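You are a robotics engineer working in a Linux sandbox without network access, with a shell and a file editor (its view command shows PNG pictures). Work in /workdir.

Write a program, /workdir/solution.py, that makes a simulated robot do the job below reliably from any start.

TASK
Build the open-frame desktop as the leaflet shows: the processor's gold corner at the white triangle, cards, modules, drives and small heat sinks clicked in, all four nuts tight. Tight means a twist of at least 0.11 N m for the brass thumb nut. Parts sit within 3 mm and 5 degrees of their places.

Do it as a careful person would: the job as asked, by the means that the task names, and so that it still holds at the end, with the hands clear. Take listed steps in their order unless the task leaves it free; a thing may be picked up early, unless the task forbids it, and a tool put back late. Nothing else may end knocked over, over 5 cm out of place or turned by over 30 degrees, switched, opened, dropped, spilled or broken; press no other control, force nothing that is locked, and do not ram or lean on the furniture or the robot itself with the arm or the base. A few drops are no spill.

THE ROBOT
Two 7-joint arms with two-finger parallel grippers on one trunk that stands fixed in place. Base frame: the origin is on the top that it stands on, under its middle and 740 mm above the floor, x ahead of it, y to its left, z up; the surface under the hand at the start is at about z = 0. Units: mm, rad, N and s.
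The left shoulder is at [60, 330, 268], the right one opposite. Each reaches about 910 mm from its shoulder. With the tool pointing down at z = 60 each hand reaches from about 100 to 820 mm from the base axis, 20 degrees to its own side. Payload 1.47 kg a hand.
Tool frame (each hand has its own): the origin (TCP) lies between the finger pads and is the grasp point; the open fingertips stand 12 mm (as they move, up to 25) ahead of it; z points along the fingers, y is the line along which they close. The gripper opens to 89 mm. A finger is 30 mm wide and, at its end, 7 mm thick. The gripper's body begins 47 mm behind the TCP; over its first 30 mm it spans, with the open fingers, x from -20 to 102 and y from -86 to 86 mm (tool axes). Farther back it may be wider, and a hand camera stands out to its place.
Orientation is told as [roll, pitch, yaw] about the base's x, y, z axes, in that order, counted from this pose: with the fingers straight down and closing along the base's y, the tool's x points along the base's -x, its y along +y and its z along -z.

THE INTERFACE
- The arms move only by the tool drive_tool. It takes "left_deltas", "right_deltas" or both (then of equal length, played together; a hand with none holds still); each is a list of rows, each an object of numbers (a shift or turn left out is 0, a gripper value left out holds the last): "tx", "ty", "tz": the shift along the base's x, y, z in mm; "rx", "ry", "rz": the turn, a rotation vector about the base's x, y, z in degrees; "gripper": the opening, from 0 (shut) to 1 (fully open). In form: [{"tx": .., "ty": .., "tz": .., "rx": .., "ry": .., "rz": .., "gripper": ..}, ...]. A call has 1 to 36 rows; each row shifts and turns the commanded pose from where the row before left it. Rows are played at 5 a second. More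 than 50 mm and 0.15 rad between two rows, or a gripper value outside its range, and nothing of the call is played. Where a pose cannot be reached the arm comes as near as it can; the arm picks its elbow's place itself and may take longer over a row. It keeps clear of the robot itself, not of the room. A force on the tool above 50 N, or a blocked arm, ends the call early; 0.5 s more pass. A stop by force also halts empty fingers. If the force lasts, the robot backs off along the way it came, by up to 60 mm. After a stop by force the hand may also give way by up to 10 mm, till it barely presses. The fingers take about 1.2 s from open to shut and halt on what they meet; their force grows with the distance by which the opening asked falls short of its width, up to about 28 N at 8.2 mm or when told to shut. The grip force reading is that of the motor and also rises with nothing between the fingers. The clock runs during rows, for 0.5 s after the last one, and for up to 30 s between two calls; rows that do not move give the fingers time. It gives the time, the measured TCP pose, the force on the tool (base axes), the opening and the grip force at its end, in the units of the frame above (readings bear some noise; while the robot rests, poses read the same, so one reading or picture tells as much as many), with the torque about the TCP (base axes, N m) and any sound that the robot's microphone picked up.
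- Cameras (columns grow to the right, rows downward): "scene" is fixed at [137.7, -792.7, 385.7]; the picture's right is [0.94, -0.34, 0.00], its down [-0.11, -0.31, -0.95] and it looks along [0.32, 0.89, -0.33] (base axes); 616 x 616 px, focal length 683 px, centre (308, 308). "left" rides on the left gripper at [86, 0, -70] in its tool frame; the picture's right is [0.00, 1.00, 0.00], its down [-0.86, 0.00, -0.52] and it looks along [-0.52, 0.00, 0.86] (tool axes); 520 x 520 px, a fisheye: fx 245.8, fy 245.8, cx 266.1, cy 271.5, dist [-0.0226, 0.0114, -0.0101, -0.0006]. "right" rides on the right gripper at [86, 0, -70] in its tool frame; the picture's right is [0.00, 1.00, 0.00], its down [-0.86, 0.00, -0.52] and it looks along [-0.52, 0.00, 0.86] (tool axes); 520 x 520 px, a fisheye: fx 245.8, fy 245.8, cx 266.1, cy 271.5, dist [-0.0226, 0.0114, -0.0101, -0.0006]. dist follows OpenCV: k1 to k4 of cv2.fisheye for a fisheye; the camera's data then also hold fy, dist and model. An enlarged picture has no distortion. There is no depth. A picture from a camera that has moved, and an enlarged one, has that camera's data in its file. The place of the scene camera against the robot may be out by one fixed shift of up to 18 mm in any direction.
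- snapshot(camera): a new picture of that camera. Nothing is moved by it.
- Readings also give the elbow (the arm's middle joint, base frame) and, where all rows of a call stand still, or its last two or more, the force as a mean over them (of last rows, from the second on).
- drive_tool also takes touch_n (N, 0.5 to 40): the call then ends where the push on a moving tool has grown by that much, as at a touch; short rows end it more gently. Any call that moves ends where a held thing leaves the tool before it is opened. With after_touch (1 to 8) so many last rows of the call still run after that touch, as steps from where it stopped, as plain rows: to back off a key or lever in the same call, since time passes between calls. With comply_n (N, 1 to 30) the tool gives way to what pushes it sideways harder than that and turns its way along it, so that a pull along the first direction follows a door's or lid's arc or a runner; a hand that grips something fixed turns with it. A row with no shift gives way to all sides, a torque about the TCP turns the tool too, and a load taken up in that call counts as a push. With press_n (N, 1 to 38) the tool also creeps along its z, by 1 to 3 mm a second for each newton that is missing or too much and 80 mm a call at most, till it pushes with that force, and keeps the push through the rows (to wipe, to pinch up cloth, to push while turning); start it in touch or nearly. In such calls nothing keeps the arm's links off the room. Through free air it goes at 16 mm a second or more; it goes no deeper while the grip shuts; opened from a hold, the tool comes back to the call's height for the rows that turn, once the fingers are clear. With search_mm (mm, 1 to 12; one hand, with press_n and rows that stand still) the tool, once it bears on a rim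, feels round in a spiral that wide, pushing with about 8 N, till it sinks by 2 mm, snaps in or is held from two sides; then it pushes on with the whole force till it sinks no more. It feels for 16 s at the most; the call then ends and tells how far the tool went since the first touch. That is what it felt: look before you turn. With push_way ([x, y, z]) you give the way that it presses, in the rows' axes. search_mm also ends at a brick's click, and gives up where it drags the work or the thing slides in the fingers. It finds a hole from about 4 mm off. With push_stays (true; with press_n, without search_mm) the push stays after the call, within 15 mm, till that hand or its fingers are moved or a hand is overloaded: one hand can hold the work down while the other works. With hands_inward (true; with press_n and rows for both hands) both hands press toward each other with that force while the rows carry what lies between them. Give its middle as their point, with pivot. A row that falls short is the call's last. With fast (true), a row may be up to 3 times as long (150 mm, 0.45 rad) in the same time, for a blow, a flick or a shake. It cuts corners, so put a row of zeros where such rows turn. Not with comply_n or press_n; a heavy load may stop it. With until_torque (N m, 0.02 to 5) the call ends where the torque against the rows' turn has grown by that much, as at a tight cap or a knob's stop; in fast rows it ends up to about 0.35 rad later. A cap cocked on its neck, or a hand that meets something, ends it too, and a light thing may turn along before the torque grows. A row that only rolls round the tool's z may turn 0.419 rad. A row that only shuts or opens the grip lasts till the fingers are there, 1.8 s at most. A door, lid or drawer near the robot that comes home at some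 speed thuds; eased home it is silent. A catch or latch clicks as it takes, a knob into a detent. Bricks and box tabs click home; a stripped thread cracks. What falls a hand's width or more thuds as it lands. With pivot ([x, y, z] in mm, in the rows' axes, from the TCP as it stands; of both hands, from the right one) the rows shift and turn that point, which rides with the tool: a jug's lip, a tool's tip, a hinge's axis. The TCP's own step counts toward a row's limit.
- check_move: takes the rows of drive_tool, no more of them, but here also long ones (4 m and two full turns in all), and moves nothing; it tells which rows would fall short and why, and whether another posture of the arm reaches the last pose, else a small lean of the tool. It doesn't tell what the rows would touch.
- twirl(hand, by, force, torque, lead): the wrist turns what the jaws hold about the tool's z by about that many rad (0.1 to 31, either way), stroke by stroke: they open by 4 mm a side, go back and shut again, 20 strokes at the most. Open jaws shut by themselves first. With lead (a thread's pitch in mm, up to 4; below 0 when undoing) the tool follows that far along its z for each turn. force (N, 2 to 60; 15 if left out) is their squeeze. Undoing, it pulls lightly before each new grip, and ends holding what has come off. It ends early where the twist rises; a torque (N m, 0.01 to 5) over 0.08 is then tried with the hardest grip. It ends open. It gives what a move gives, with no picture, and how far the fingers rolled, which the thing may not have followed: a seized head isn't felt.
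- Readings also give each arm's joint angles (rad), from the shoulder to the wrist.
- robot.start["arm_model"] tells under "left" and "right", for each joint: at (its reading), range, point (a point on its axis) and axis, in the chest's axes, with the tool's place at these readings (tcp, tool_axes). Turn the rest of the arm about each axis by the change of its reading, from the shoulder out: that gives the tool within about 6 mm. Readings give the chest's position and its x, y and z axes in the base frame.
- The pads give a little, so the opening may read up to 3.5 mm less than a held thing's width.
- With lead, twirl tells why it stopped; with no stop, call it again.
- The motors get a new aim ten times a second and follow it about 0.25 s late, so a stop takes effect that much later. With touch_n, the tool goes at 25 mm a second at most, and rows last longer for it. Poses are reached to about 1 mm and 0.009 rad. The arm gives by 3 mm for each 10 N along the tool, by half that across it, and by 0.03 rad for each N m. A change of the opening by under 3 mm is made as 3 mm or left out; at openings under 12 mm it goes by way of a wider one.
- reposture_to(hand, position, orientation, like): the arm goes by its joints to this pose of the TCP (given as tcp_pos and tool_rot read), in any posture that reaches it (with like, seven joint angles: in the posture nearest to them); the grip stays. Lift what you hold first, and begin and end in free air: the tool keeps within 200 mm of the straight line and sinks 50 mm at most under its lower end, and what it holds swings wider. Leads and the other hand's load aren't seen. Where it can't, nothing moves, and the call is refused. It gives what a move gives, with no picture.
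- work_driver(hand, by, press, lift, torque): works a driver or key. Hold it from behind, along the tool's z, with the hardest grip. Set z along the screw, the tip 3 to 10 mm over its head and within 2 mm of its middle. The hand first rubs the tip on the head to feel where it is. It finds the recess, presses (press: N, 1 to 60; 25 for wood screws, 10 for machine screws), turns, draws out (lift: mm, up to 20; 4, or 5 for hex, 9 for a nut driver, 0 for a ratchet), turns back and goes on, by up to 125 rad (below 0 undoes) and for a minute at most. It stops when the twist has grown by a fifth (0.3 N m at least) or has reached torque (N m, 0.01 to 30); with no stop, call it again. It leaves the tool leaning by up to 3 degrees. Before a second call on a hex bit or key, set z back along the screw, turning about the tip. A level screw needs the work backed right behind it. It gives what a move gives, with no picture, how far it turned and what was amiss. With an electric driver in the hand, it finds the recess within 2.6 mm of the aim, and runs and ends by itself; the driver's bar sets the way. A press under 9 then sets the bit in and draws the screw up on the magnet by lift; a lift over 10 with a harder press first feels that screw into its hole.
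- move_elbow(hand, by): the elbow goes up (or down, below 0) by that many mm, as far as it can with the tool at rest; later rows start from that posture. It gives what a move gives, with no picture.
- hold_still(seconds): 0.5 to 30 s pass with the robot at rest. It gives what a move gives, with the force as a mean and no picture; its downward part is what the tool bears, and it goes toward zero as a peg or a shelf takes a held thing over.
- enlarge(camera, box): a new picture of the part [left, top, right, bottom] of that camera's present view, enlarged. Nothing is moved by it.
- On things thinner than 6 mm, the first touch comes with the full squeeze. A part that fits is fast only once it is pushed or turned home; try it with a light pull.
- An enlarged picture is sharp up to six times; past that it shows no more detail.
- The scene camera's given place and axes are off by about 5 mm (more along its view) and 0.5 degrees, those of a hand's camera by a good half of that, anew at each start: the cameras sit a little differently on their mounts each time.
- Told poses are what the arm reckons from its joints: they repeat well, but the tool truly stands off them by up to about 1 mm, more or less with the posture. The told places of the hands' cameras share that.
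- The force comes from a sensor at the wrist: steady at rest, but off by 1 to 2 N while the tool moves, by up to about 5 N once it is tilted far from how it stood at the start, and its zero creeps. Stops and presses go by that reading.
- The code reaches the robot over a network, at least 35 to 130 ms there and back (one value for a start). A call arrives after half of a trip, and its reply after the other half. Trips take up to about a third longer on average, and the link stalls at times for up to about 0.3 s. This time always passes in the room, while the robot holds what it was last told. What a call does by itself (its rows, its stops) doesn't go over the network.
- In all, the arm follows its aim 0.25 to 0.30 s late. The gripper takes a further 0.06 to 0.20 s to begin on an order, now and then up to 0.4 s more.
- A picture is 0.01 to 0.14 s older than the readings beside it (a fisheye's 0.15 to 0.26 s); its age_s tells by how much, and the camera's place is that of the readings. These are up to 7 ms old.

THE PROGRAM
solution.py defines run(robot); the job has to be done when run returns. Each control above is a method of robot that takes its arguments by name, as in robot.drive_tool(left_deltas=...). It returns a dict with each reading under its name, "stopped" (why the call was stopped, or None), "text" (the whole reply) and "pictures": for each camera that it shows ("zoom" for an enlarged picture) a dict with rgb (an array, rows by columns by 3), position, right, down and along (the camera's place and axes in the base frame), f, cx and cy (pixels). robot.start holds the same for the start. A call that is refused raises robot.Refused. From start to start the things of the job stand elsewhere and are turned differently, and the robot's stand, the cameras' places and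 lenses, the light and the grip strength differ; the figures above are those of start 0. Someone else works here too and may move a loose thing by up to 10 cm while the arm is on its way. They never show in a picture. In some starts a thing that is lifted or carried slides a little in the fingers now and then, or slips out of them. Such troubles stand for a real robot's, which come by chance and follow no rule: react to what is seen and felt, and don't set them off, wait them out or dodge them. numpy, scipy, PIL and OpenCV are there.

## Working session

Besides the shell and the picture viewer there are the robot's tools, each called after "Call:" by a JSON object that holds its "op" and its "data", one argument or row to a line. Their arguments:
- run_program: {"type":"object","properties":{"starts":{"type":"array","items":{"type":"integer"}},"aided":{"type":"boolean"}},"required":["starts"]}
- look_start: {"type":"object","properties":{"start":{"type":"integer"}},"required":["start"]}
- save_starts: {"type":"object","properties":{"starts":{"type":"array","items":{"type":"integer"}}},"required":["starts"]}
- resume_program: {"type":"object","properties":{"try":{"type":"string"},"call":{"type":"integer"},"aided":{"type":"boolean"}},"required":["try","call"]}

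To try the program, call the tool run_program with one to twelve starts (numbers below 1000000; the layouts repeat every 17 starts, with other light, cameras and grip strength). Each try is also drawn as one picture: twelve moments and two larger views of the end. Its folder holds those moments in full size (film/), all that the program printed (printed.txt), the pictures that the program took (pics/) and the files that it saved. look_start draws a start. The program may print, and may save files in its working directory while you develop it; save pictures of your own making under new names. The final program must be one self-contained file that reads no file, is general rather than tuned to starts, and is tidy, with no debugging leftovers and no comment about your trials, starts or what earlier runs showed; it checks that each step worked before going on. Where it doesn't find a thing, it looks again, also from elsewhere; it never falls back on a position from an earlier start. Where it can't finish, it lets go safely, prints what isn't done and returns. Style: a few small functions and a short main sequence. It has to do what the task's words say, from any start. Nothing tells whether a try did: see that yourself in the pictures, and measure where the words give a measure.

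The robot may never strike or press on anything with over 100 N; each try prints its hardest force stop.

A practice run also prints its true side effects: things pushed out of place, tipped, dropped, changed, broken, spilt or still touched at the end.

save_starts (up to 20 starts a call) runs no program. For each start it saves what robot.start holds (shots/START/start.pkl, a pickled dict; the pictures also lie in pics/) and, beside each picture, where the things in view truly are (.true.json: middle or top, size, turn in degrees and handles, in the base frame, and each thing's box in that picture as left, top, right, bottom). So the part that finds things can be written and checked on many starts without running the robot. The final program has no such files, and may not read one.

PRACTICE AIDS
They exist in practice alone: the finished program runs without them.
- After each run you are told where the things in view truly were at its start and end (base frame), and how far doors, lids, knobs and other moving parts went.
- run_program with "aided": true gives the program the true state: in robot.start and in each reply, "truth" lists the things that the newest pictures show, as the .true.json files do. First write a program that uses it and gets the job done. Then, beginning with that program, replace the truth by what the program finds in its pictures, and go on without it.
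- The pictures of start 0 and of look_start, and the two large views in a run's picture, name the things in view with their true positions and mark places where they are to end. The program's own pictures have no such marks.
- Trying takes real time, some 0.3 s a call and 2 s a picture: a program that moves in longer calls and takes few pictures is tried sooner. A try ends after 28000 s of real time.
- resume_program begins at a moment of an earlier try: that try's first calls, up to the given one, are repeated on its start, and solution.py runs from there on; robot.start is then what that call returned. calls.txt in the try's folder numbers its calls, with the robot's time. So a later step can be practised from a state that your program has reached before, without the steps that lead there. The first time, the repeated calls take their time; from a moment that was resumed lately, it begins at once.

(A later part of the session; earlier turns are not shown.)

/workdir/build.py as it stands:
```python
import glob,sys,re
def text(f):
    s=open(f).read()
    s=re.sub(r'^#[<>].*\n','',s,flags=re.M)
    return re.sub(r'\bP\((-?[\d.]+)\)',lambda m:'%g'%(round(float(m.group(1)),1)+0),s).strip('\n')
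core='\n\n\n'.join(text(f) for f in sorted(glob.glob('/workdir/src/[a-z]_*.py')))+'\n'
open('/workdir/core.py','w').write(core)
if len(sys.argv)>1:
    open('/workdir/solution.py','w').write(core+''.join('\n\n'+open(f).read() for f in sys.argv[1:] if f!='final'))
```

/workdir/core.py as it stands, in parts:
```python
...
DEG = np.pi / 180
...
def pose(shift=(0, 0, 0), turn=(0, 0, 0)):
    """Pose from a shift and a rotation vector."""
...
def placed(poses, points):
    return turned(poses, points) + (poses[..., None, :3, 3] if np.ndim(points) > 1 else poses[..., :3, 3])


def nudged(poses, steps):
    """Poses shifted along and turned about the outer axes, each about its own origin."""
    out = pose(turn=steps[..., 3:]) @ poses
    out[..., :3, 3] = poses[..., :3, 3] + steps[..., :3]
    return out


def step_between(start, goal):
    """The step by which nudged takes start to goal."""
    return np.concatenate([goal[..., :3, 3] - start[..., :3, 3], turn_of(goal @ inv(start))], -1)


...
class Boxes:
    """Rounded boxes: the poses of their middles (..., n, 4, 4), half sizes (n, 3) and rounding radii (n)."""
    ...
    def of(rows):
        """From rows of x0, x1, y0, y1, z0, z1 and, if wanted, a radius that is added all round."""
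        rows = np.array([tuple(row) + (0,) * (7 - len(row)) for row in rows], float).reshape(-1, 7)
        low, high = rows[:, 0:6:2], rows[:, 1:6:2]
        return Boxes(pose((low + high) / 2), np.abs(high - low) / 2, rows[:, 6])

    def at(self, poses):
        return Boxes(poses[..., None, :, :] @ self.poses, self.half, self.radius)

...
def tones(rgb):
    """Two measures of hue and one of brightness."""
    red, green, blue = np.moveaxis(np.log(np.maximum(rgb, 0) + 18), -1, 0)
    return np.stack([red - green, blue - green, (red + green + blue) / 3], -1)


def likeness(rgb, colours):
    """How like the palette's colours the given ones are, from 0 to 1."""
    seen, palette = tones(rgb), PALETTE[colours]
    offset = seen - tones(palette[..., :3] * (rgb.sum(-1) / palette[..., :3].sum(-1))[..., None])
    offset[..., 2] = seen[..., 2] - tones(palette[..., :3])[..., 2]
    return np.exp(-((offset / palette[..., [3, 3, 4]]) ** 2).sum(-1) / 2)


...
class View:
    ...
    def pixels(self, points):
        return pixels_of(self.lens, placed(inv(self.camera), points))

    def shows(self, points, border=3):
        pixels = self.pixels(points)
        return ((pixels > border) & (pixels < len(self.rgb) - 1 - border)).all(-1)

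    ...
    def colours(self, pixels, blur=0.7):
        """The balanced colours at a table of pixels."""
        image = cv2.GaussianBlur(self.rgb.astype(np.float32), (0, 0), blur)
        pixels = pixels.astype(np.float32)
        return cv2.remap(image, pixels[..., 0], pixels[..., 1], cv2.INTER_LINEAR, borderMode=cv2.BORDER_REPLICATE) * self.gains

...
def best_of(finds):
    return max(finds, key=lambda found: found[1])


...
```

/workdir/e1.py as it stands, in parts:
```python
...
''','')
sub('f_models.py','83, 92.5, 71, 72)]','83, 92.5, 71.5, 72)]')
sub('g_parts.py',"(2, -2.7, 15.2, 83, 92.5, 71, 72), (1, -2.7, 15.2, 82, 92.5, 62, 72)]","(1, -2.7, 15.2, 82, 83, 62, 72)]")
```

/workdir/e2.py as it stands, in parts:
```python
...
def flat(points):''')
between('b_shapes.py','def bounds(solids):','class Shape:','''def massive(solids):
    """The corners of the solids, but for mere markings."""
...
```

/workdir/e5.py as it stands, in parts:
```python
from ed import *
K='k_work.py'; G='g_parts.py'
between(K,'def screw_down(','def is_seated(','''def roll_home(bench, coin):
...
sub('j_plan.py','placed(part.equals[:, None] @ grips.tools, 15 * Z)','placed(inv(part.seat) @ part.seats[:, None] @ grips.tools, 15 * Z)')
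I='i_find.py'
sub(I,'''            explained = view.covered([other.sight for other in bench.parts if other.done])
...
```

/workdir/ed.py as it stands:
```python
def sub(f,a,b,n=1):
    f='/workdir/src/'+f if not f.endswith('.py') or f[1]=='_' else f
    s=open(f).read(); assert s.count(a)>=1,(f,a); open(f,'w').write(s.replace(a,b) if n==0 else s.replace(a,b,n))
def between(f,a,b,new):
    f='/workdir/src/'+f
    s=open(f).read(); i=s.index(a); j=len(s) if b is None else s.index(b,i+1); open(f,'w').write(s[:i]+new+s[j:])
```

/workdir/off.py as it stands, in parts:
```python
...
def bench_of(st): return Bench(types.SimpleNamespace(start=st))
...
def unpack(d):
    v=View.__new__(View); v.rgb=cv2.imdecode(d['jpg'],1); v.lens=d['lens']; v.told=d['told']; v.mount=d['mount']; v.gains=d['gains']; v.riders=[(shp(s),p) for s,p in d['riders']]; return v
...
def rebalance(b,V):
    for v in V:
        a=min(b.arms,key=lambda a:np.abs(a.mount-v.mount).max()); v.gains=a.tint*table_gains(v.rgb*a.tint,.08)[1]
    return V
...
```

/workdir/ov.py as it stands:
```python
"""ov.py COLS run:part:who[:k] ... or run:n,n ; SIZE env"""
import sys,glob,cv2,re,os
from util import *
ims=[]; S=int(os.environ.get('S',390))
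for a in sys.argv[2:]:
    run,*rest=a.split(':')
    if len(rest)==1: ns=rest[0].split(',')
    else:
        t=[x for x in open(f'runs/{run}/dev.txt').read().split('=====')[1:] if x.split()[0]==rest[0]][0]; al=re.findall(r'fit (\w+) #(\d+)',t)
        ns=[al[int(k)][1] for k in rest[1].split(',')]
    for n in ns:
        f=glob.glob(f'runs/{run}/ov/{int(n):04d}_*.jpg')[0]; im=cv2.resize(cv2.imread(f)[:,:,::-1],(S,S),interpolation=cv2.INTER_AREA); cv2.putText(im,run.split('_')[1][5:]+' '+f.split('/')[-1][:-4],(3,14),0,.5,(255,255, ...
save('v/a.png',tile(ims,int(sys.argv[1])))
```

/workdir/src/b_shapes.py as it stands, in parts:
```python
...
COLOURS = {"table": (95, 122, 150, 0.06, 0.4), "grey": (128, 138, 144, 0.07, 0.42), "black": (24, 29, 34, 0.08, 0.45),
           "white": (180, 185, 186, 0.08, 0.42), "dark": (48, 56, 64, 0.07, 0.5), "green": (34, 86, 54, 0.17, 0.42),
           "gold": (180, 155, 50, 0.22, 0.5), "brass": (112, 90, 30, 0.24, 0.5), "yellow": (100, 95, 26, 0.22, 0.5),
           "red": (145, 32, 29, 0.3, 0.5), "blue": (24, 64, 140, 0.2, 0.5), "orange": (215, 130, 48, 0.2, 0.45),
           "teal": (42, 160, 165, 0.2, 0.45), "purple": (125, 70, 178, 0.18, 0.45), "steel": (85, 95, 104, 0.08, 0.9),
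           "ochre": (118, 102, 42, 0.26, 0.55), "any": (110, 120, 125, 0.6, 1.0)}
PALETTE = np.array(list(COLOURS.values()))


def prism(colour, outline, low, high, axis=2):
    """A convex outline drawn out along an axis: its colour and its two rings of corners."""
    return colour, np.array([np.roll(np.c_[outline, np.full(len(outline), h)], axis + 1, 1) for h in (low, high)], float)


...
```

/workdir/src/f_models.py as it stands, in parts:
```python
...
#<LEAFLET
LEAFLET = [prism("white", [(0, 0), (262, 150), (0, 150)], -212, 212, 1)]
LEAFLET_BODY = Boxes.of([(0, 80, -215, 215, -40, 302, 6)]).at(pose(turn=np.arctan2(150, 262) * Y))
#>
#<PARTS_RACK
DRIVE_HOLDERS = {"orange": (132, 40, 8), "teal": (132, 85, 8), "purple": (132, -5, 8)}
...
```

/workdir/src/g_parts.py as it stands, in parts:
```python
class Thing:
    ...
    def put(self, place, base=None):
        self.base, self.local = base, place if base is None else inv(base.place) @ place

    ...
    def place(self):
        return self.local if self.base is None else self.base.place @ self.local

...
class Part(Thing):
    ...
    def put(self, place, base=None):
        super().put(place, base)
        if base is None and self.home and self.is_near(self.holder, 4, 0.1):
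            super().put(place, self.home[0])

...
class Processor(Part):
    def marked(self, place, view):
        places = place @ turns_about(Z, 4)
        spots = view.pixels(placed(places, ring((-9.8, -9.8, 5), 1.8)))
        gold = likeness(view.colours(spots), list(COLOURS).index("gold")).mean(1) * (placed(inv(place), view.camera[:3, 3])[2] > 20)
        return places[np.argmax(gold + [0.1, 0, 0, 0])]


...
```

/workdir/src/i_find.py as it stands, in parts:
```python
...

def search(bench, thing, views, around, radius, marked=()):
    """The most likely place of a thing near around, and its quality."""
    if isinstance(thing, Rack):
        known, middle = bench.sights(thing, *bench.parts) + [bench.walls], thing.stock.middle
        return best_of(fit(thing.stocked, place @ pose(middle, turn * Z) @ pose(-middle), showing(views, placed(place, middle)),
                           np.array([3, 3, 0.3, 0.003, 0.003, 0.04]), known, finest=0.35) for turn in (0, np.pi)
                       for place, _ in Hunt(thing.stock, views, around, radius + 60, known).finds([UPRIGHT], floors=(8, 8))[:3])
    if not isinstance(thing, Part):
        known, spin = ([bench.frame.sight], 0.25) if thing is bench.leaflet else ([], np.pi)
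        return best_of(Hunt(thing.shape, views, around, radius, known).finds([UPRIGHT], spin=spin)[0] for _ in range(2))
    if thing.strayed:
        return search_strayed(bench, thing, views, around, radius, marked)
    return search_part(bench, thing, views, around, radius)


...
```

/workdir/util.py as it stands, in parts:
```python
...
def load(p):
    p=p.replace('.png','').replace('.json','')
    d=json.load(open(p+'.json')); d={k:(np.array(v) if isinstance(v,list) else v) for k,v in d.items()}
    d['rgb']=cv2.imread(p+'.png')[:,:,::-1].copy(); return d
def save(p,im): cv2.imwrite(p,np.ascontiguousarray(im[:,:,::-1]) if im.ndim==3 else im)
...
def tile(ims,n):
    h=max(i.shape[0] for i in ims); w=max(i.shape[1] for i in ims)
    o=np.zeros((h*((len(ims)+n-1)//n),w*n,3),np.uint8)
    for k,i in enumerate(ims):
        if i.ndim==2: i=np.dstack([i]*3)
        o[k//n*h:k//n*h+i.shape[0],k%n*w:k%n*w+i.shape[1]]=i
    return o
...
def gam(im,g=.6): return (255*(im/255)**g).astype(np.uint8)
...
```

```bash
cd /workdir; for s in 52 53 54 55 56 57 58 59 60 61 62; do python3 lg.py 023_start$s 0 -v | awk '/gripper: 0.0/{if(!a){print; a=1}} /HEIGHT feel/{n++} n==1&&/touch/{print; n++}' | cut -c1-150; done; ls runs/023_start54/ov | head -8
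```

```text
  102 t200 drive r 1x{gripper: 0.0} {} -> [441.6,-79.8,43.3] F [-0.4,-0.3,3.5] g 34.4 
  119 t221 drive r 7x{tz: -15.03} {touch_n: 4} -> [404.7,248.3,53.9] F [-0.2,-0.2,0.9] g 34.4 {'stopped': ' touch'}
  162 t281 drive r 1x{gripper: 0.0} {} -> [450.3,-175.6,44.6] F [0.1,-0.1,3.1] g 30.8 
  103 t195 drive r 1x{gripper: 0.0} {} -> [447.5,-237.8,44.3] F [-0.3,0.0,3.1] g 30.8 
  120 t218 drive r 7x{tz: -14.62} {touch_n: 4} -> [405.7,88.2,53.4] F [-0.9,-0.2,0.6] g 30.8 {'stopped': ' touch'}
  106 t198 drive l 1x{gripper: 0.0} {} -> [417.1,-183.5,43.5] F [0.0,-0.3,3.1] g 30.8 
  123 t220 drive l 7x{tz: -15.71} {touch_n: 4} -> [412.1,119.7,53.2] F [-0.7,0.1,1.1] g 30.8 {'stopped': ' touch'}
  104 t201 drive l 1x{gripper: 0.0} {} -> [447.4,-80.5,44.3] F [-0.1,0.3,3.0] g 30.9 
  121 t222 drive l 7x{tz: -14.68} {touch_n: 4} -> [321.9,233.9,53.9] F [0.0,0.2,-0.2] g 30.9 {'stopped': ' touch'}
  104 t200 drive l 1x{gripper: 0.0} {} -> [449.2,-163.4,44.5] F [0.7,-0.5,1.7] g 30.8 
  121 t220 drive l 7x{tz: -14.6} {touch_n: 4} -> [392.0,139.6,54.0] F [0.3,-0.2,-0.2] g 30.8 {'stopped': ' touch'}
  102 t193 drive r 1x{gripper: 0.0} {} -> [364.8,-183.6,44.3] F [-0.6,-0.9,4.3] g 30.8 
  119 t214 drive r 7x{tz: -14.79} {touch_n: 4} -> [352.6,126.0,54.0] F [-0.8,-0.1,0.5] g 30.8 {'stopped': ' touch'}
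  103 t198 drive r 1x{gripper: 0.0} {} -> [505.3,-55.7,42.0] F [0.0,-0.5,0.5] g 33.3 
  219 t405 drive r 7x{tz: -14.43} {touch_n: 4} -> [399.8,218.9,54.8] F [0.1,-0.7,1.2] g 30.7 {'stopped': ' touch'}
  102 t201 drive r 1x{gripper: 0.0} {} -> [430.2,-144.3,44.5] F [-0.2,-1.1,4.9] g 30.7 
  119 t223 drive r 7x{tz: -15.06} {touch_n: 4} -> [354.5,127.5,54.0] F [-0.5,-0.2,0.4] g 30.7 {'stopped': ' touch'}
  100 t187 drive r 1x{gripper: 0.0} {} -> [425.3,-242.9,41.6] F [-0.2,0.1,1.2] g 37.6 
  134 t234 drive l 7x{tz: -14.8} {touch_n: 4} -> [294.5,115.4,54.5] F [-0.3,0.0,0.3] g 34.4 {'stopped': ' touch'}
  105 t207 drive l 1x{gripper: 0.0} {} -> [463.1,-115.5,44.4] F [0.5,-0.3,2.7] g 30.8 
  122 t228 drive l 7x{tz: -15.16} {touch_n: 4} -> [329.0,195.3,54.4] F [-0.4,1.5,-0.2] g 30.8 {'stopped': ' touch'}
0100_take.jpg
0100_take.pkl
0107_check_hold.jpg
0107_check_hold.pkl
0111_check_hold.jpg
0111_check_hold.pkl
0113_check_frame.jpg
0113_check_frame.pkl
```

```bash
cd /workdir; python3 lg.py 023_start59 13 -v | cut -c1-210 | head -48; S=380 python3 ov.py 4 023_start59:13:0,1,2,3,4,7,8
```

```text
## 023_start59
 13 coin cell
STATE 13 call 1169 real 3843
search coin cell r22 q0.43 at [539.3,413.0,10.5] up [-0.02,-0.03,1.0] err [-44.7,450.0,-7.5] (3.2s)
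choose coin cell left [(3.2,[0.0,0.0,35.0],[0.0,0.0,-1.0],1.5)] (0.2s)
  1176 t2808 drive l 1x{gripper: 0.13} {} -> [454.9,405.0,168.1] F [0.9,-0.1,-0.4] g 10.9 
  fit take #1179 q0.76 d [-0.02,-1.01,0.07] [0.0,-0.1,1.1] f1482 err [-44.7,449.0,-7.5]
  1180 t2812 drive l 2x{tx: 0.34,ty: -0.42,tz: -19.92,ry: -0.11,rz: 1.09} {} -> [537.3,409.5,81.1] F [0.6,0.3,-0.5] g 10.9 
  1181 t2814 drive l 12x{tx: 1.09,ty: 1.42,tz: -44.96} {touch_n: 5} -> [538.1,410.5,61.6] F [0.7,0.0,-0.4] g 10.9 {'stopped': ' touch'}
  1182 t2815 drive l 1x{tx: -0.01,ty: -0.02,tz: 0.5} {} -> [538.5,410.2,62.7] F [0.6,0.1,-0.4] g 10.9 
  1183 t2816 drive l 1x{gripper: 0.17} {} -> [538.4,410.2,62.7] F [0.1,0.0,0.0] g 14.7 
  1184 t2817 drive l 4x{tx: -1.2,ty: -2.39,tz: 65.55} {} -> [536.8,408.5,127.7] F [0.7,0.0,-0.6] g 14.7 
take TROUBLE the fingers missed the coin cell
SAY coin cell: the fingers missed the coin cell
search coin cell r22 q0.43 at [540.4,429.9,13.7] up [0.03,0.05,1.0] err [-43.6,466.9,-4.3] (3.1s)
choose coin cell left [(3.2,[0.0,0.0,35.0],[0.0,0.0,-1.0],2.0)] (0.3s)
  1191 t2827 drive l 1x{gripper: 0.13} {} -> [465.7,351.4,165.8] F [0.9,0.2,-0.4] g 10.9 
  fit take #1194 q0.67 d [-0.11,-6.82,-0.03] [0.0,-0.7,-0.3] f1482 err [-43.7,460.1,-4.3]
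  1195 t2835 drive l 2x{tx: -1.48,ty: -7.75,tz: -19.99,ry: -0.67,rz: -0.25} {} -> [541.5,426.3,83.9] F [0.7,0.3,-0.2] g 10.9 
  1196 t2837 drive l 12x{tx: -0.75,ty: -2.08,tz: -44.95} {touch_n: 5} -> [541.3,425.5,69.5] F [0.6,0.0,-0.6] g 10.9 {'stopped': ' touch'}
  1197 t2838 drive l 1x{tx: 0.01,ty: 0.02,tz: 0.5} {} -> [541.5,425.6,69.6] F [0.8,0.1,-0.5] g 10.9 
  1198 t2839 drive l 1x{gripper: 0.17} {} -> [541.1,425.6,70.7] F [0.4,0.0,-0.2] g 14.7 
  1199 t2840 drive l 4x{tx: 0.61,ty: 3.25,tz: 65.62} {} -> [541.7,429.1,135.9] F [0.6,-0.1,-0.8] g 14.7 
take TROUBLE the fingers missed the coin cell
SAY coin cell: the fingers missed the coin cell
search coin cell r22 q0.67 at [541.2,416.0,10.1] up [0.02,0.07,1.0] err [-42.8,453.0,-7.9] (3.4s)
choose coin cell left [(3.2,[0.0,0.0,35.0],[0.0,0.0,-1.0],3.5)] (0.2s)
  1206 t2851 drive l 1x{gripper: 0.13} {} -> [490.9,394.5,186.4] F [0.9,0.2,-0.6] g 10.9 
  fit take #1209 q0.82 d [0.42,1.3,-0.02] [0.0,0.1,0.0] f1482 err [-42.4,454.3,-7.9]
  1210 t2856 drive l 2x{tx: 0.17,ty: -0.03,tz: -19.98,ry: 0.06,rz: 0.03} {} -> [542.2,421.9,80.1] F [0.5,0.1,-0.4] g 10.9 
  1211 t2858 drive l 12x{tx: -0.77,ty: -2.98,tz: -44.89} {touch_n: 5} -> [543.0,421.6,71.4] F [0.5,0.1,-0.6] g 10.9 {'stopped': ' touch'}
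  1212 t2859 drive l 1x{tx: 0.01,ty: 0.03,tz: 0.5} {} -> [543.1,421.8,71.6] F [0.6,0.2,-0.5] g 10.9 
  1213 t2860 drive l 1x{gripper: 0.17} {} -> [542.8,421.7,71.7] F [0.4,0.5,-0.4] g 14.7 
  1214 t2861 drive l 4x{tx: 1.05,ty: 4.35,tz: 64.65} {} -> [543.3,426.0,136.6] F [0.5,0.0,-0.7] g 14.7 
take TROUBLE the fingers missed the coin cell
SAY coin cell: the fingers missed the coin cell
search coin cell r22 q0.65 at [542.9,421.4,7.4] up [-0.07,-0.09,0.99] err [-41.1,458.4,-10.6] (4.5s)
choose coin cell left [(20.0,[0.0,0.0,35.0],[0.0,0.0,-1.0],4.0)] (0.2s)
  1221 t2872 drive l 1x{gripper: 0.31} {} -> [470.9,296.4,126.6] F [0.9,0.4,-0.4] g 27.5 
  fit take #1224 q0.21 d [6.52,3.05,-0.03] [0.2,1.8,-5.3] f1482 err [-34.5,461.4,-10.6]
take TROUBLE the coin cell is no longer where it was
SAY coin cell: the coin cell is no longer where it was
search coin cell r22 q0.70 at [543.2,404.0,11.2] up [-0.05,0.12,0.99] err [-40.8,441.0,-6.8] (2.7s)
choose coin cell left [(3.2,[0.0,0.0,35.0],[0.0,0.0,-1.0],4.1)] (0.2s)
  1231 t2888 drive l 1x{gripper: 0.13} {} -> [506.3,469.0,177.9] F [0.9,-0.1,-0.9] g 10.9 
  fit take #1234 q0.77 d [-0.23,0.94,-0.04] [0.0,0.1,0.1] f1482 err [-41.1,442.0,-6.8]
  1235 t2893 drive l 2x{tx: -1.13,ty: 3.28,tz: -19.88,ry: 0.11,rz: 0.06} {} -> [546.0,396.8,81.7] F [0.7,0.0,0.0] g 10.9 
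  1236 t2894 drive l 12x{tx: -2.42,ty: 5.24,tz: -44.63} {touch_n: 5} -> [546.1,396.8,78.1] F [0.7,0.1,-0.4] g 10.9 {'stopped': ' touch'}
```

View /workdir/v/a.png

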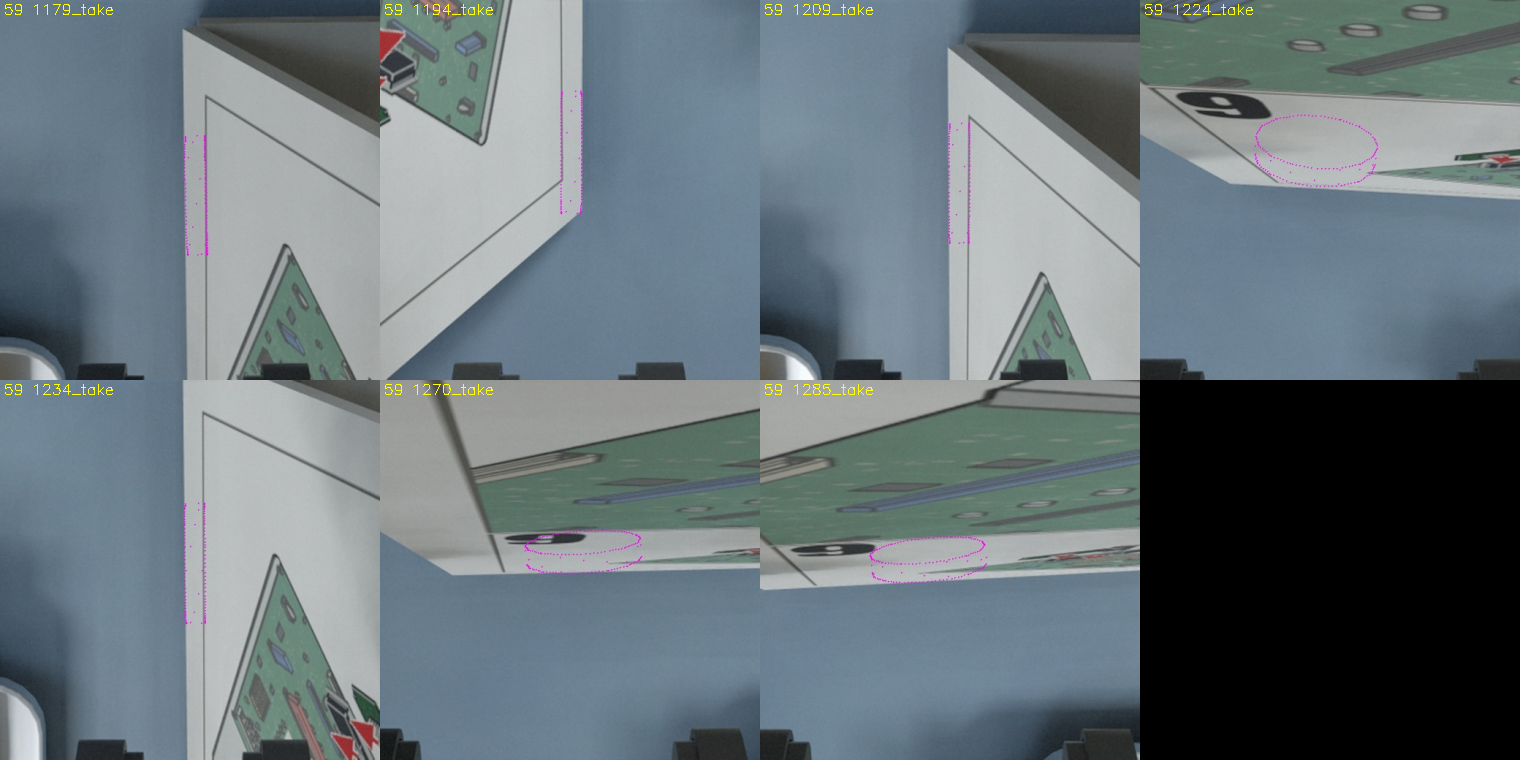

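```bash
cd /workdir; for s in 51 52 53 54 55 56 57 58 59 60 61 62; do echo -n "$s: "; grep -E "^search leaflet|^walls" runs/023_start$s/dev.txt | sed -E 's/search leaflet //; s/ up .*\] err//; s/\([0-9.]+s\)//' | tr '\n' '|'; echo; done; grep -E "^search (coin|flash|parts rack)" runs/023_start59/dev.txt | head -5; python3 - <<'E'
import json,glob
for s in range(17):
    T={}
    for f in glob.glob(f'/workdir/shots/{s}/pics/*.true.json'):
        for t in json.load(open(f))['things']: T[t['name']]=t
    print(s,[(k,t['centre'],t.get('yaw'),t.get('size')) for k,t in T.items() if 'leaf' in k or 'frame' in k])
print(sorted(T))
E
```

```text
51: r200 q0.17 at [810.2, -137.0, 131.1]  |r120 q0.05 at [685.4, -33.8, 131.0]  |
52: r200 q0.61 at [613.8, 217.5, 131.5]  |r120 q0.36 at [613.5, 151.4, 131.0]  |walls 736.6502457448868 694.0|
53: r200 q0.58 at [600.7, 165.5, 131.9]  |r120 q0.36 at [598.5, 117.4, 131.0]  |walls 739.8042654496566 596.0|
54: r200 q0.33 at [617.6, -29.6, 131.2]  |r120 q0.41 at [618.2, 62.4, 131.0]  |walls 738.2216093626596 545.0|
55: r200 q0.59 at [617.9, 129.7, 131.0]  |r120 q0.40 at [615.2, 53.7, 131.0]  |walls 712.7442129665902 594.0|
56: r200 q0.71 at [599.8, 223.0, 131.7]  |r120 q0.38 at [593.9, 323.7, 131.0]  |walls 738.4262947607014 695.0|
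57: r200 q0.58 at [617.1, 128.3, 132.3]  |r120 q0.50 at [611.9, 40.0, 131.0]  |walls 736.3189866461637 596.0|
58: r200 q0.70 at [567.9, 123.4, 132.7]  |r120 q0.53 at [565.4, 58.1, 131.0]  |walls 689.2660418697164 594.0|
59: r200 q0.27 at [559.6, -19.3, 131.2]  |r120 q0.31 at [611.7, 117.6, 131.1]  |walls 707.656546425266 694.0|
60: r200 q0.53 at [606.2, 203.8, 131.3]  |r120 q0.36 at [605.7, 222.4, 131.0]  |walls 737.2500076538245 596.0|
61: r200 q0.61 at [596.0, 111.8, 130.8]  |r120 q0.39 at [594.5, 35.2, 131.0]  |walls 739.8774191044744 545.0|
62: r200 q0.60 at [550.9, 220.5, 133.3]  |r120 q0.61 at [549.1, 221.7, 131.1]  |walls 688.680052724746 646.0|
search parts rack r600 q0.61 at [532.1, -122.2, 14.2] up [0.0, 0.0, 1.0] err  (22.0s)
search parts rack r22 q0.54 at [532.3, -121.8, 13.4] up [0.0, 0.0, 1.0] err  (9.0s)
search coin cell r22 q0.43 at [539.3, 413.0, 10.5] up [-0.02, -0.03, 1.0] err [-44.7, 450.0, -7.5] (3.2s)
search coin cell r22 q0.43 at [540.4, 429.9, 13.7] up [0.03, 0.05, 1.0] err [-43.6, 466.9, -4.3] (3.1s)
search coin cell r22 q0.67 at [541.2, 416.0, 10.1] up [0.02, 0.07, 1.0] err [-42.8, 453.0, -7.9] (3.4s)
0 [('computer frame', [381.0, 117.0, 40.0], -89.0, [350.0, 260.0, 80.0])]
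1 [('computer frame', [380.0, 247.0, 40.0], -90.0, [350.0, 260.0, 80.0])]
2 [('computer frame', [375.0, 140.0, 40.0], -90.0, [350.0, 260.0, 80.0])]
3 [('computer frame', [380.0, 85.0, 40.0], -89.0, [350.0, 260.0, 80.0])]
4 [('computer frame', [386.0, 118.0, 40.0], -91.0, [350.0, 260.0, 80.0])]
5 [('computer frame', [296.0, 230.0, 40.0], -87.0, [350.0, 260.0, 80.0])]
6 [('computer frame', [366.0, 136.0, 40.0], -89.0, [350.0, 260.0, 80.0])]
7 [('computer frame', [328.0, 122.0, 40.0], -86.0, [350.0, 260.0, 80.0])]
8 [('computer frame', [376.0, 218.0, 40.0], -93.0, [350.0, 260.0, 80.0])]
9 [('computer frame', [329.0, 121.0, 40.0], -83.0, [350.0, 260.0, 80.0])]
10 [('computer frame', [299.0, 92.0, 40.0], -3.0, [350.0, 260.0, 80.0])]
11 [('computer frame', [304.0, 192.0, 40.0], -87.0, [350.0, 260.0, 80.0])]
12 [('computer frame', [292.0, 115.0, 40.0], 10.0, [350.0, 260.0, 80.0])]
13 [('computer frame', [310.0, 138.0, 40.0], 86.0, [350.0, 260.0, 80.0])]
14 [('computer frame', [338.0, 96.0, 40.0], -91.0, [350.0, 260.0, 80.0])]
15 [('computer frame', [370.0, 135.0, 40.0], -88.0, [350.0, 260.0, 80.0])]
16 [('computer frame', [386.0, 144.0, 40.0], -90.0, [350.0, 260.0, 80.0])]
['chipset heat sink', 'coin cell', 'computer frame', 'cooler fan', 'flash module', 'graphics card', 'memory stick', 'network card', 'orange disk drive', 'power module', 'processor', 'processor cooler', 'purple disk drive', 'regulator heat sink', 'teal disk drive']
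```

```bash
cd /workdir; export OMP_NUM_THREADS=1 OPENBLAS_NUM_THREADS=1; cat > t28.py <<'E'
from off import *
from util import *
ims=[]
for s in (59,54,51):
    run=f'023_start{s}'; b=bench_of(pickle.load(open(f'runs/{run}/start.pkl','rb')))
    ims+=[cv2.resize(gam(a.first_view.rgb,.8),(390,390),interpolation=cv2.INTER_AREA) for a in b.arms]
    if s!=51:
        V=[unpack(d) for d in pickle.load(open(f'runs/{run}/views.pkl','rb'))]
        for k in ((2,5,8,11,14) if s==59 else (2,5,8)): ims.append(cv2.resize(gam(V[k].rgb,.8),(390,390),interpolation=cv2.INTER_AREA))
save('v/a.png',tile(ims,4))
E
python3 t28.py
```

```text
(no output)
```

View /workdir/v/a.png

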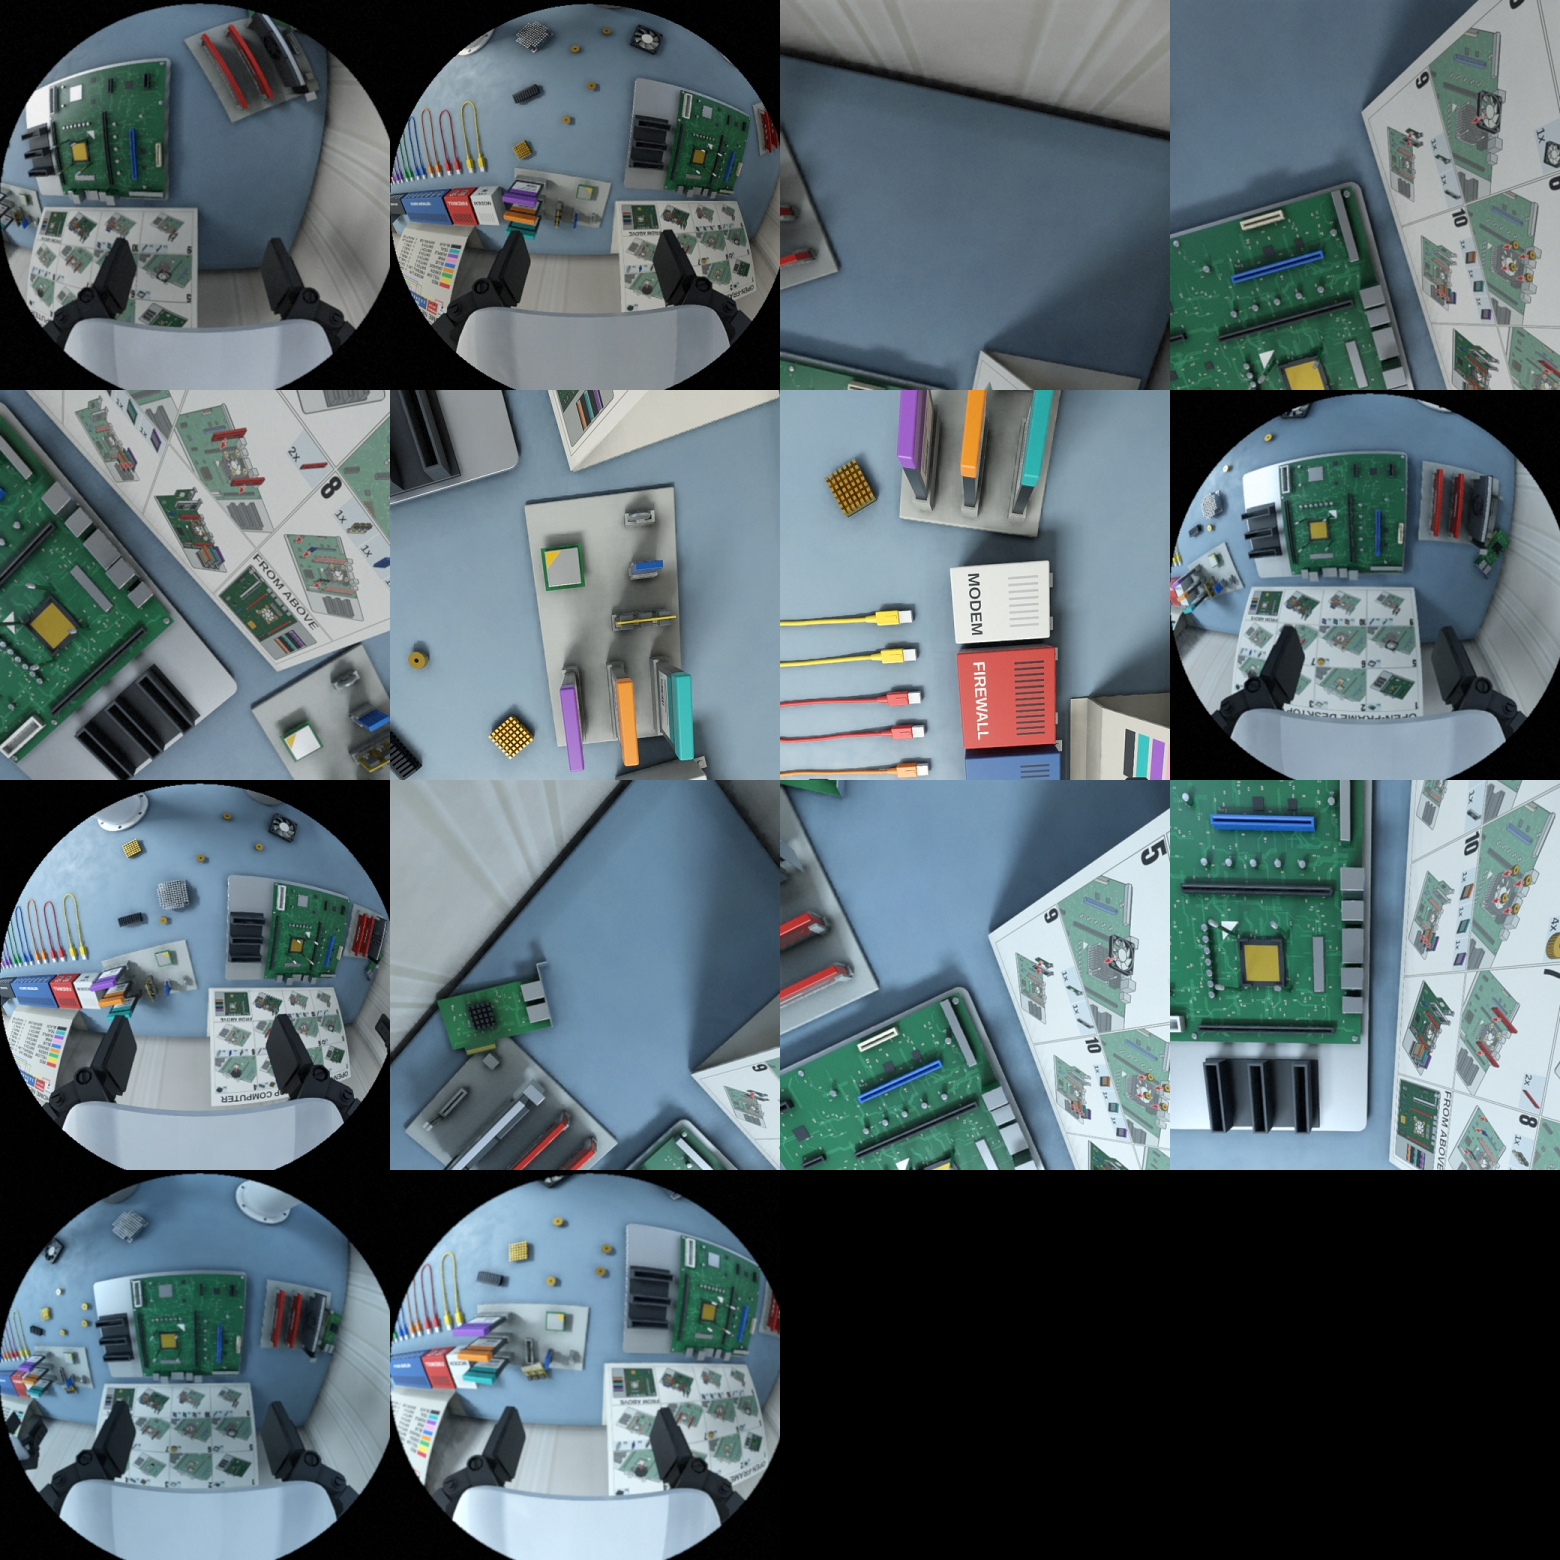

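```bash
cd /workdir; export OMP_NUM_THREADS=1 OPENBLAS_NUM_THREADS=1; cat > /tmp/e.py <<'E'
import sys; sys.path.insert(0,'/workdir')
from ed import *
between('f_models.py','LEAFLET = [','#>','''LEAFLET = [prism("white", [(0, 0), (262, 150), (0, 150)], -212, 212, 1)]
LEAFLET_SLOPE = pose(turn=np.arctan2(150, 262) * Y)
LEAFLET_BODY = Boxes.of([(0, 80, -215, 215, -40, 302, 6)]).at(LEAFLET_SLOPE)
''')
sub('i_find.py','''def search(bench, thing, views, around, radius, marked=()):''','''def find_leaflet(bench, views):
    """Tries the leaflet all along the back of the table: its white rim should show against the blue, at its foot and its ends."""
    def rim(outward):
        ends = [(0, side * (212 + outward), height) for side in (1, -1) for height in np.linspace(8, 120, 10)]
        return placed(LEAFLET_SLOPE, np.array(ends + [(0, y, -outward) for y in np.linspace(-200, 200, 16)]))

    spots = np.stack(np.meshgrid(np.arange(380.0, 700, 3), np.arange(-200, 500, 3), 0), -1).reshape(-1, 1, 3)
    evidence = 0
    for view in views:
        inner, outer = (view.colours(view.pixels(spots + rim(outward))) for outward in (-3, 5))
        bluer = (tones(outer) - tones(inner))[..., 1] - (tones(outer) - tones(inner))[..., 0]
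        evidence = np.maximum(evidence, view.shows(spots + rim(5)) * np.clip(bluer / 0.2, 0, 1) * (likeness(outer, 0) * likeness(inner, WHITE)) ** 0.1)
    bench.leaflet.put(pose(spots[evidence.mean(1).argmax(), 0]))
    return evidence.mean(1),spots


def search(bench, thing, views, around, radius, marked=()):''')
sub('b_shapes.py','PALETTE = np.array(list(COLOURS.values()))','PALETTE = np.array(list(COLOURS.values()))\nWHITE, GOLD = list(COLOURS).index("white"), list(COLOURS).index("gold")')
sub('g_parts.py','list(COLOURS).index("gold")','GOLD')
E
python3 /tmp/e.py; python3 build.py; cat > t29.py <<'E'
from off import *
import sys,time
runs=sorted(glob.glob('runs/023_*')+glob.glob('runs/01[67]_*'))
for run in runs[int(sys.argv[1])::2]:
    b=bench_of(pickle.load(open(f'{run}/start.pkl','rb'))); V=[]; old=''
    if os.path.exists(f'{run}/state_survey.pkl'):
        st=pickle.load(open(f'{run}/state_survey.pkl','rb')); old=(step_between(np.eye(4),st['things'][1][1])*[1,1,1,57,57,57])[[0,1,5]].round(1)
        for a,(m,*_) in zip(b.arms,st['arms']): a.mount[:]=m
        V=rebalance(b,[unpack(d) for d in pickle.load(open(f'{run}/views.pkl','rb'))])[:15]
    out=[]
    for views in ([a.first_view for a in b.arms],[a.first_view for a in b.arms]+V):
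        t=time.time(); e,sp=find_leaflet(b,views); p=b.leaflet.place[:2,3]; far=np.linalg.norm(sp[:,0,:2]-p,axis=1)>25
        out.append('%s %.2f/%.2f %.0fs'%(p,e.max(),e[far].max(),time.time()-t))
    print(run[-2:],old,*out,flush=True)
E
python3 t29.py 0 > o1.txt & python3 t29.py 1 > o2.txt; wait; sort o1.txt o2.txt
```

```text
17 [539.5 117.4   1. ] [539. 118.] 0.91/0.50 1s [539. 121.] 0.92/0.53 7s
18 [538.8 215.8   1.1] [539. 217.] 0.83/0.50 1s [539. 220.] 0.91/0.52 7s
19 [ 5.227e+02  1.653e+02 -5.000e-01] [527. 163.] 0.82/0.34 1s [524. 166.] 0.93/0.46 7s
20 [543.3  69.8  -0.7] [545.  79.] 0.88/0.43 1s [545.  79.] 0.93/0.48 7s
21 [541.4 130.8  -0.6] [545. 127.] 0.88/0.40 1s [542. 127.] 0.92/0.45 7s
22 [525.1 220.    1.6] [527. 223.] 0.81/0.47 1s [524. 226.] 0.87/0.48 7s
23 [542.4 132.9  -1.8] [542. 130.] 0.85/0.38 1s [542. 130.] 0.87/0.43 7s
24 [490.1 122.1   0.8] [491. 124.] 0.91/0.51 1s [491. 124.] 0.94/0.56 7s
25 [540.4 229.9  -0. ] [542. 226.] 0.90/0.43 1s [539. 229.] 0.95/0.49 7s
26 [529.3 204.   -1.1] [530. 202.] 0.78/0.45 1s [530. 202.] 0.91/0.53 7s
27 [ 5.195e+02  1.110e+02 -1.000e-01] [524. 109.] 0.90/0.40 1s [521. 112.] 0.92/0.47 7s
28 [475.2 269.7  -1.5] [476. 220.] 0.71/0.38 1s [476. 223.] 0.89/0.46 7s
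29 [528.2 164.7  -3.5] [527. 154.] 0.61/0.28 1s [533. 154.] 0.65/0.47 7s
30 [ 5.382e+02  1.388e+02 -3.000e-01] [539. 136.] 0.87/0.43 1s [539. 136.] 0.94/0.49 7s
31 [ 4.877e+02  1.412e+02 -1.000e-01] [488.  76.] 0.85/0.40 1s [488.  76.] 0.93/0.59 7s
32 [543.9 225.1  -0.6] [545. 148.] 0.90/0.43 1s [545. 148.] 0.94/0.47 7s
33 [5.383e+02 1.315e+02 3.000e-01] [539. 130.] 0.86/0.40 1s [539. 130.] 0.93/0.53 7s
51  [542. 115.] 0.71/0.38 1s [542. 115.] 0.71/0.38 1s
52 [537.7 215.8   1.1] [536. 220.] 0.80/0.40 1s [539. 217.] 0.88/0.53 8s
53 [ 5.258e+02  1.667e+02 -5.000e-01] [527. 163.] 0.87/0.39 1s [524. 163.] 0.95/0.48 8s
54 [ 5.432e+02  6.310e+01 -5.000e-01] [545.  79.] 0.86/0.41 2s [545.  82.] 0.90/0.59 10s
55 [542.7 130.6  -0.7] [545. 127.] 0.84/0.39 1s [545. 127.] 0.91/0.44 10s
56 [523.4 221.    1.4] [524. 220.] 0.88/0.50 1s [524. 223.] 0.91/0.53 10s
57 [542.3 131.4  -2.2] [542. 121.] 0.74/0.35 1s [542. 121.] 0.77/0.43 9s
58 [491.3 122.4   0.7] [494. 121.] 0.93/0.42 4s [491. 124.] 0.95/0.48 10s
59 [ 5.367e+02  1.181e+02 -2.000e-01] [536. 229.] 0.87/0.43 2s [536. 229.] 0.93/0.49 12s
60 [531.3 205.4  -0.6] [533. 202.] 0.82/0.41 1s [533. 205.] 0.88/0.52 7s
61 [ 5.209e+02  1.118e+02 -2.000e-01] [524. 112.] 0.81/0.42 2s [521. 112.] 0.92/0.48 9s
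62 [473.7 224.7  -2. ] [476. 217.] 0.77/0.38 1s [476. 220.] 0.87/0.43 10s
```

```bash
cd /workdir; export OMP_NUM_THREADS=1 OPENBLAS_NUM_THREADS=1; cat > /tmp/e.py <<'E'
import sys; sys.path.insert(0,'/workdir')
from ed import *
between('i_find.py','def find_leaflet','def search(bench','''def find_leaflet(bench, views):
    """Tries the leaflet all along the back of the table. Gives the share of its white rim that then shows against the blue."""
    def rim(outward):
        ends = [(0, side * (212 + outward), height) for side in (1, -1) for height in np.linspace(8, 120, 10)]
        return placed(places @ LEAFLET_SLOPE, np.array(ends + [(0, y, -outward) for y in np.linspace(-200, 200, 16)]))

    states = np.array(list(itertools.product(range(380, 700, 4), range(-200, 500, 5), [0], [0], [0], np.arange(-5, 6, 2) * DEG)))
    places = nudged(np.tile(np.eye(4), (len(states), 1, 1)), states)
    evidence = np.zeros((len(places), 36))
    for view in views:
        for some in np.array_split(np.arange(len(places)), 4):
            pass
''')
between('i_find.py','def find_leaflet','def search(bench','''def find_leaflet(bench, views):
    """Tries the leaflet all along the back of the table. Gives the share of its white rim that then shows against the blue."""
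    def rim(outward):
        ends = [(0, side * (212 + outward), height) for side in (1, -1) for height in np.linspace(8, 120, 10)]
        return placed(LEAFLET_SLOPE, np.array(ends + [(0, y, -outward) for y in np.linspace(-200, 200, 16)]))

    def evidence(view, places):
        inner, outer = (view.colours(view.pixels(placed(places, rim(outward)))) for outward in (-3, 5))
        bluer = np.clip((tones(outer) - tones(inner)) @ [-5, 5, 0], 0, 1)
        return view.shows(placed(places, rim(5))) * bluer * (likeness(outer, 0) * likeness(inner, WHITE)) ** 0.1

    spots, finds = np.array(list(itertools.product(range(380, 700, 4), range(-200, 500, 5), [0]))), []
    for yaw in np.arange(-6, 7, 2) * DEG:
        places = pose(spots, yaw * Z)
        shares = np.max([evidence(view, places) for view in views], 0).mean(1)
        finds.append((places[shares.argmax()], shares.max()))
    place, share = best_of(finds)
    bench.leaflet.put(place)
    return share


''')
E
python3 /tmp/e.py; python3 build.py; cat > t29.py <<'E'
from off import *
import sys,time
runs=sorted(glob.glob('runs/023_*')+glob.glob('runs/01[67]_*'))
for run in runs[int(sys.argv[1])::2]:
    b=bench_of(pickle.load(open(f'{run}/start.pkl','rb'))); V=[]; old=''
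    if os.path.exists(f'{run}/state_survey.pkl'):
        st=pickle.load(open(f'{run}/state_survey.pkl','rb')); old=(step_between(np.eye(4),st['things'][1][1])*[1,1,1,57,57,57])[[0,1,5]].round(1).tolist()
        for a,(m,*_) in zip(b.arms,st['arms']): a.mount[:]=m
    t=time.time(); e=find_leaflet(b,[a.first_view for a in b.arms])
    print(run[-2:],old,(step_between(np.eye(4),b.leaflet.place)*[1,1,1,57,57,57])[[0,1,5]].round(1).tolist(),'%.2f %.0fs'%(e,time.time()-t),flush=True)
E
python3 t29.py 0 > o1.txt & python3 t29.py 1 > o2.txt; wait; sort o1.txt o2.txt | paste - - | column -t
```

```text
bash: column: command not found
```

```bash
cd /workdir; sort o1.txt o2.txt | paste - -
```

```text
17 [539.5, 117.4, 1.0] [540.0, 120.0, 0.0] 0.91 4s	18 [538.8, 215.8, 1.1] [540.0, 215.0, 2.0] 0.84 4s
19 [522.7, 165.3, -0.5] [524.0, 165.0, 0.0] 0.81 4s	20 [543.3, 69.8, -0.7] [544.0, 80.0, 0.0] 0.88 4s
21 [541.4, 130.8, -0.6] [544.0, 130.0, -2.0] 0.85 4s	22 [525.1, 220.0, 1.6] [524.0, 220.0, 2.0] 0.84 4s
23 [542.4, 132.9, -1.8] [540.0, 130.0, -2.0] 0.89 4s	24 [490.1, 122.1, 0.8] [488.0, 125.0, 0.0] 0.89 4s
25 [540.4, 229.9, -0.0] [540.0, 230.0, 0.0] 0.87 4s	26 [529.3, 204.0, -1.1] [532.0, 205.0, -2.0] 0.79 4s
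27 [519.5, 111.0, -0.1] [524.0, 110.0, 0.0] 0.89 4s	28 [475.2, 269.7, -1.5] [476.0, 220.0, -2.0] 0.78 4s
29 [528.2, 164.7, -3.5] [532.0, 165.0, -4.0] 0.82 4s	30 [538.2, 138.8, -0.3] [540.0, 135.0, 0.0] 0.84 4s
31 [487.7, 141.2, -0.1] [488.0, 80.0, 0.0] 0.81 4s	32 [543.9, 225.1, -0.6] [544.0, 150.0, 0.0] 0.88 4s
33 [538.3, 131.5, 0.3] [540.0, 130.0, 0.0] 0.86 4s	51  [540.0, 115.0, 2.0] 0.73 4s
52 [537.7, 215.8, 1.1] [540.0, 215.0, 2.0] 0.81 4s	53 [525.8, 166.7, -0.5] [528.0, 165.0, 0.0] 0.86 4s
54 [543.2, 63.1, -0.5] [544.0, 80.0, -2.0] 0.84 4s	55 [542.7, 130.6, -0.7] [544.0, 130.0, 0.0] 0.82 4s
56 [523.4, 221.0, 1.4] [524.0, 220.0, 2.0] 0.90 4s	57 [542.3, 131.4, -2.2] [540.0, 130.0, -2.0] 0.89 4s
58 [491.3, 122.4, 0.7] [492.0, 120.0, 0.0] 0.92 4s	59 [536.7, 118.1, -0.2] [536.0, 230.0, 0.0] 0.86 4s
60 [531.3, 205.4, -0.6] [532.0, 205.0, 0.0] 0.81 4s	61 [520.9, 111.8, -0.2] [524.0, 110.0, 0.0] 0.84 4s
62 [473.7, 224.7, -2.0] [476.0, 225.0, -2.0] 0.88 4s	
```

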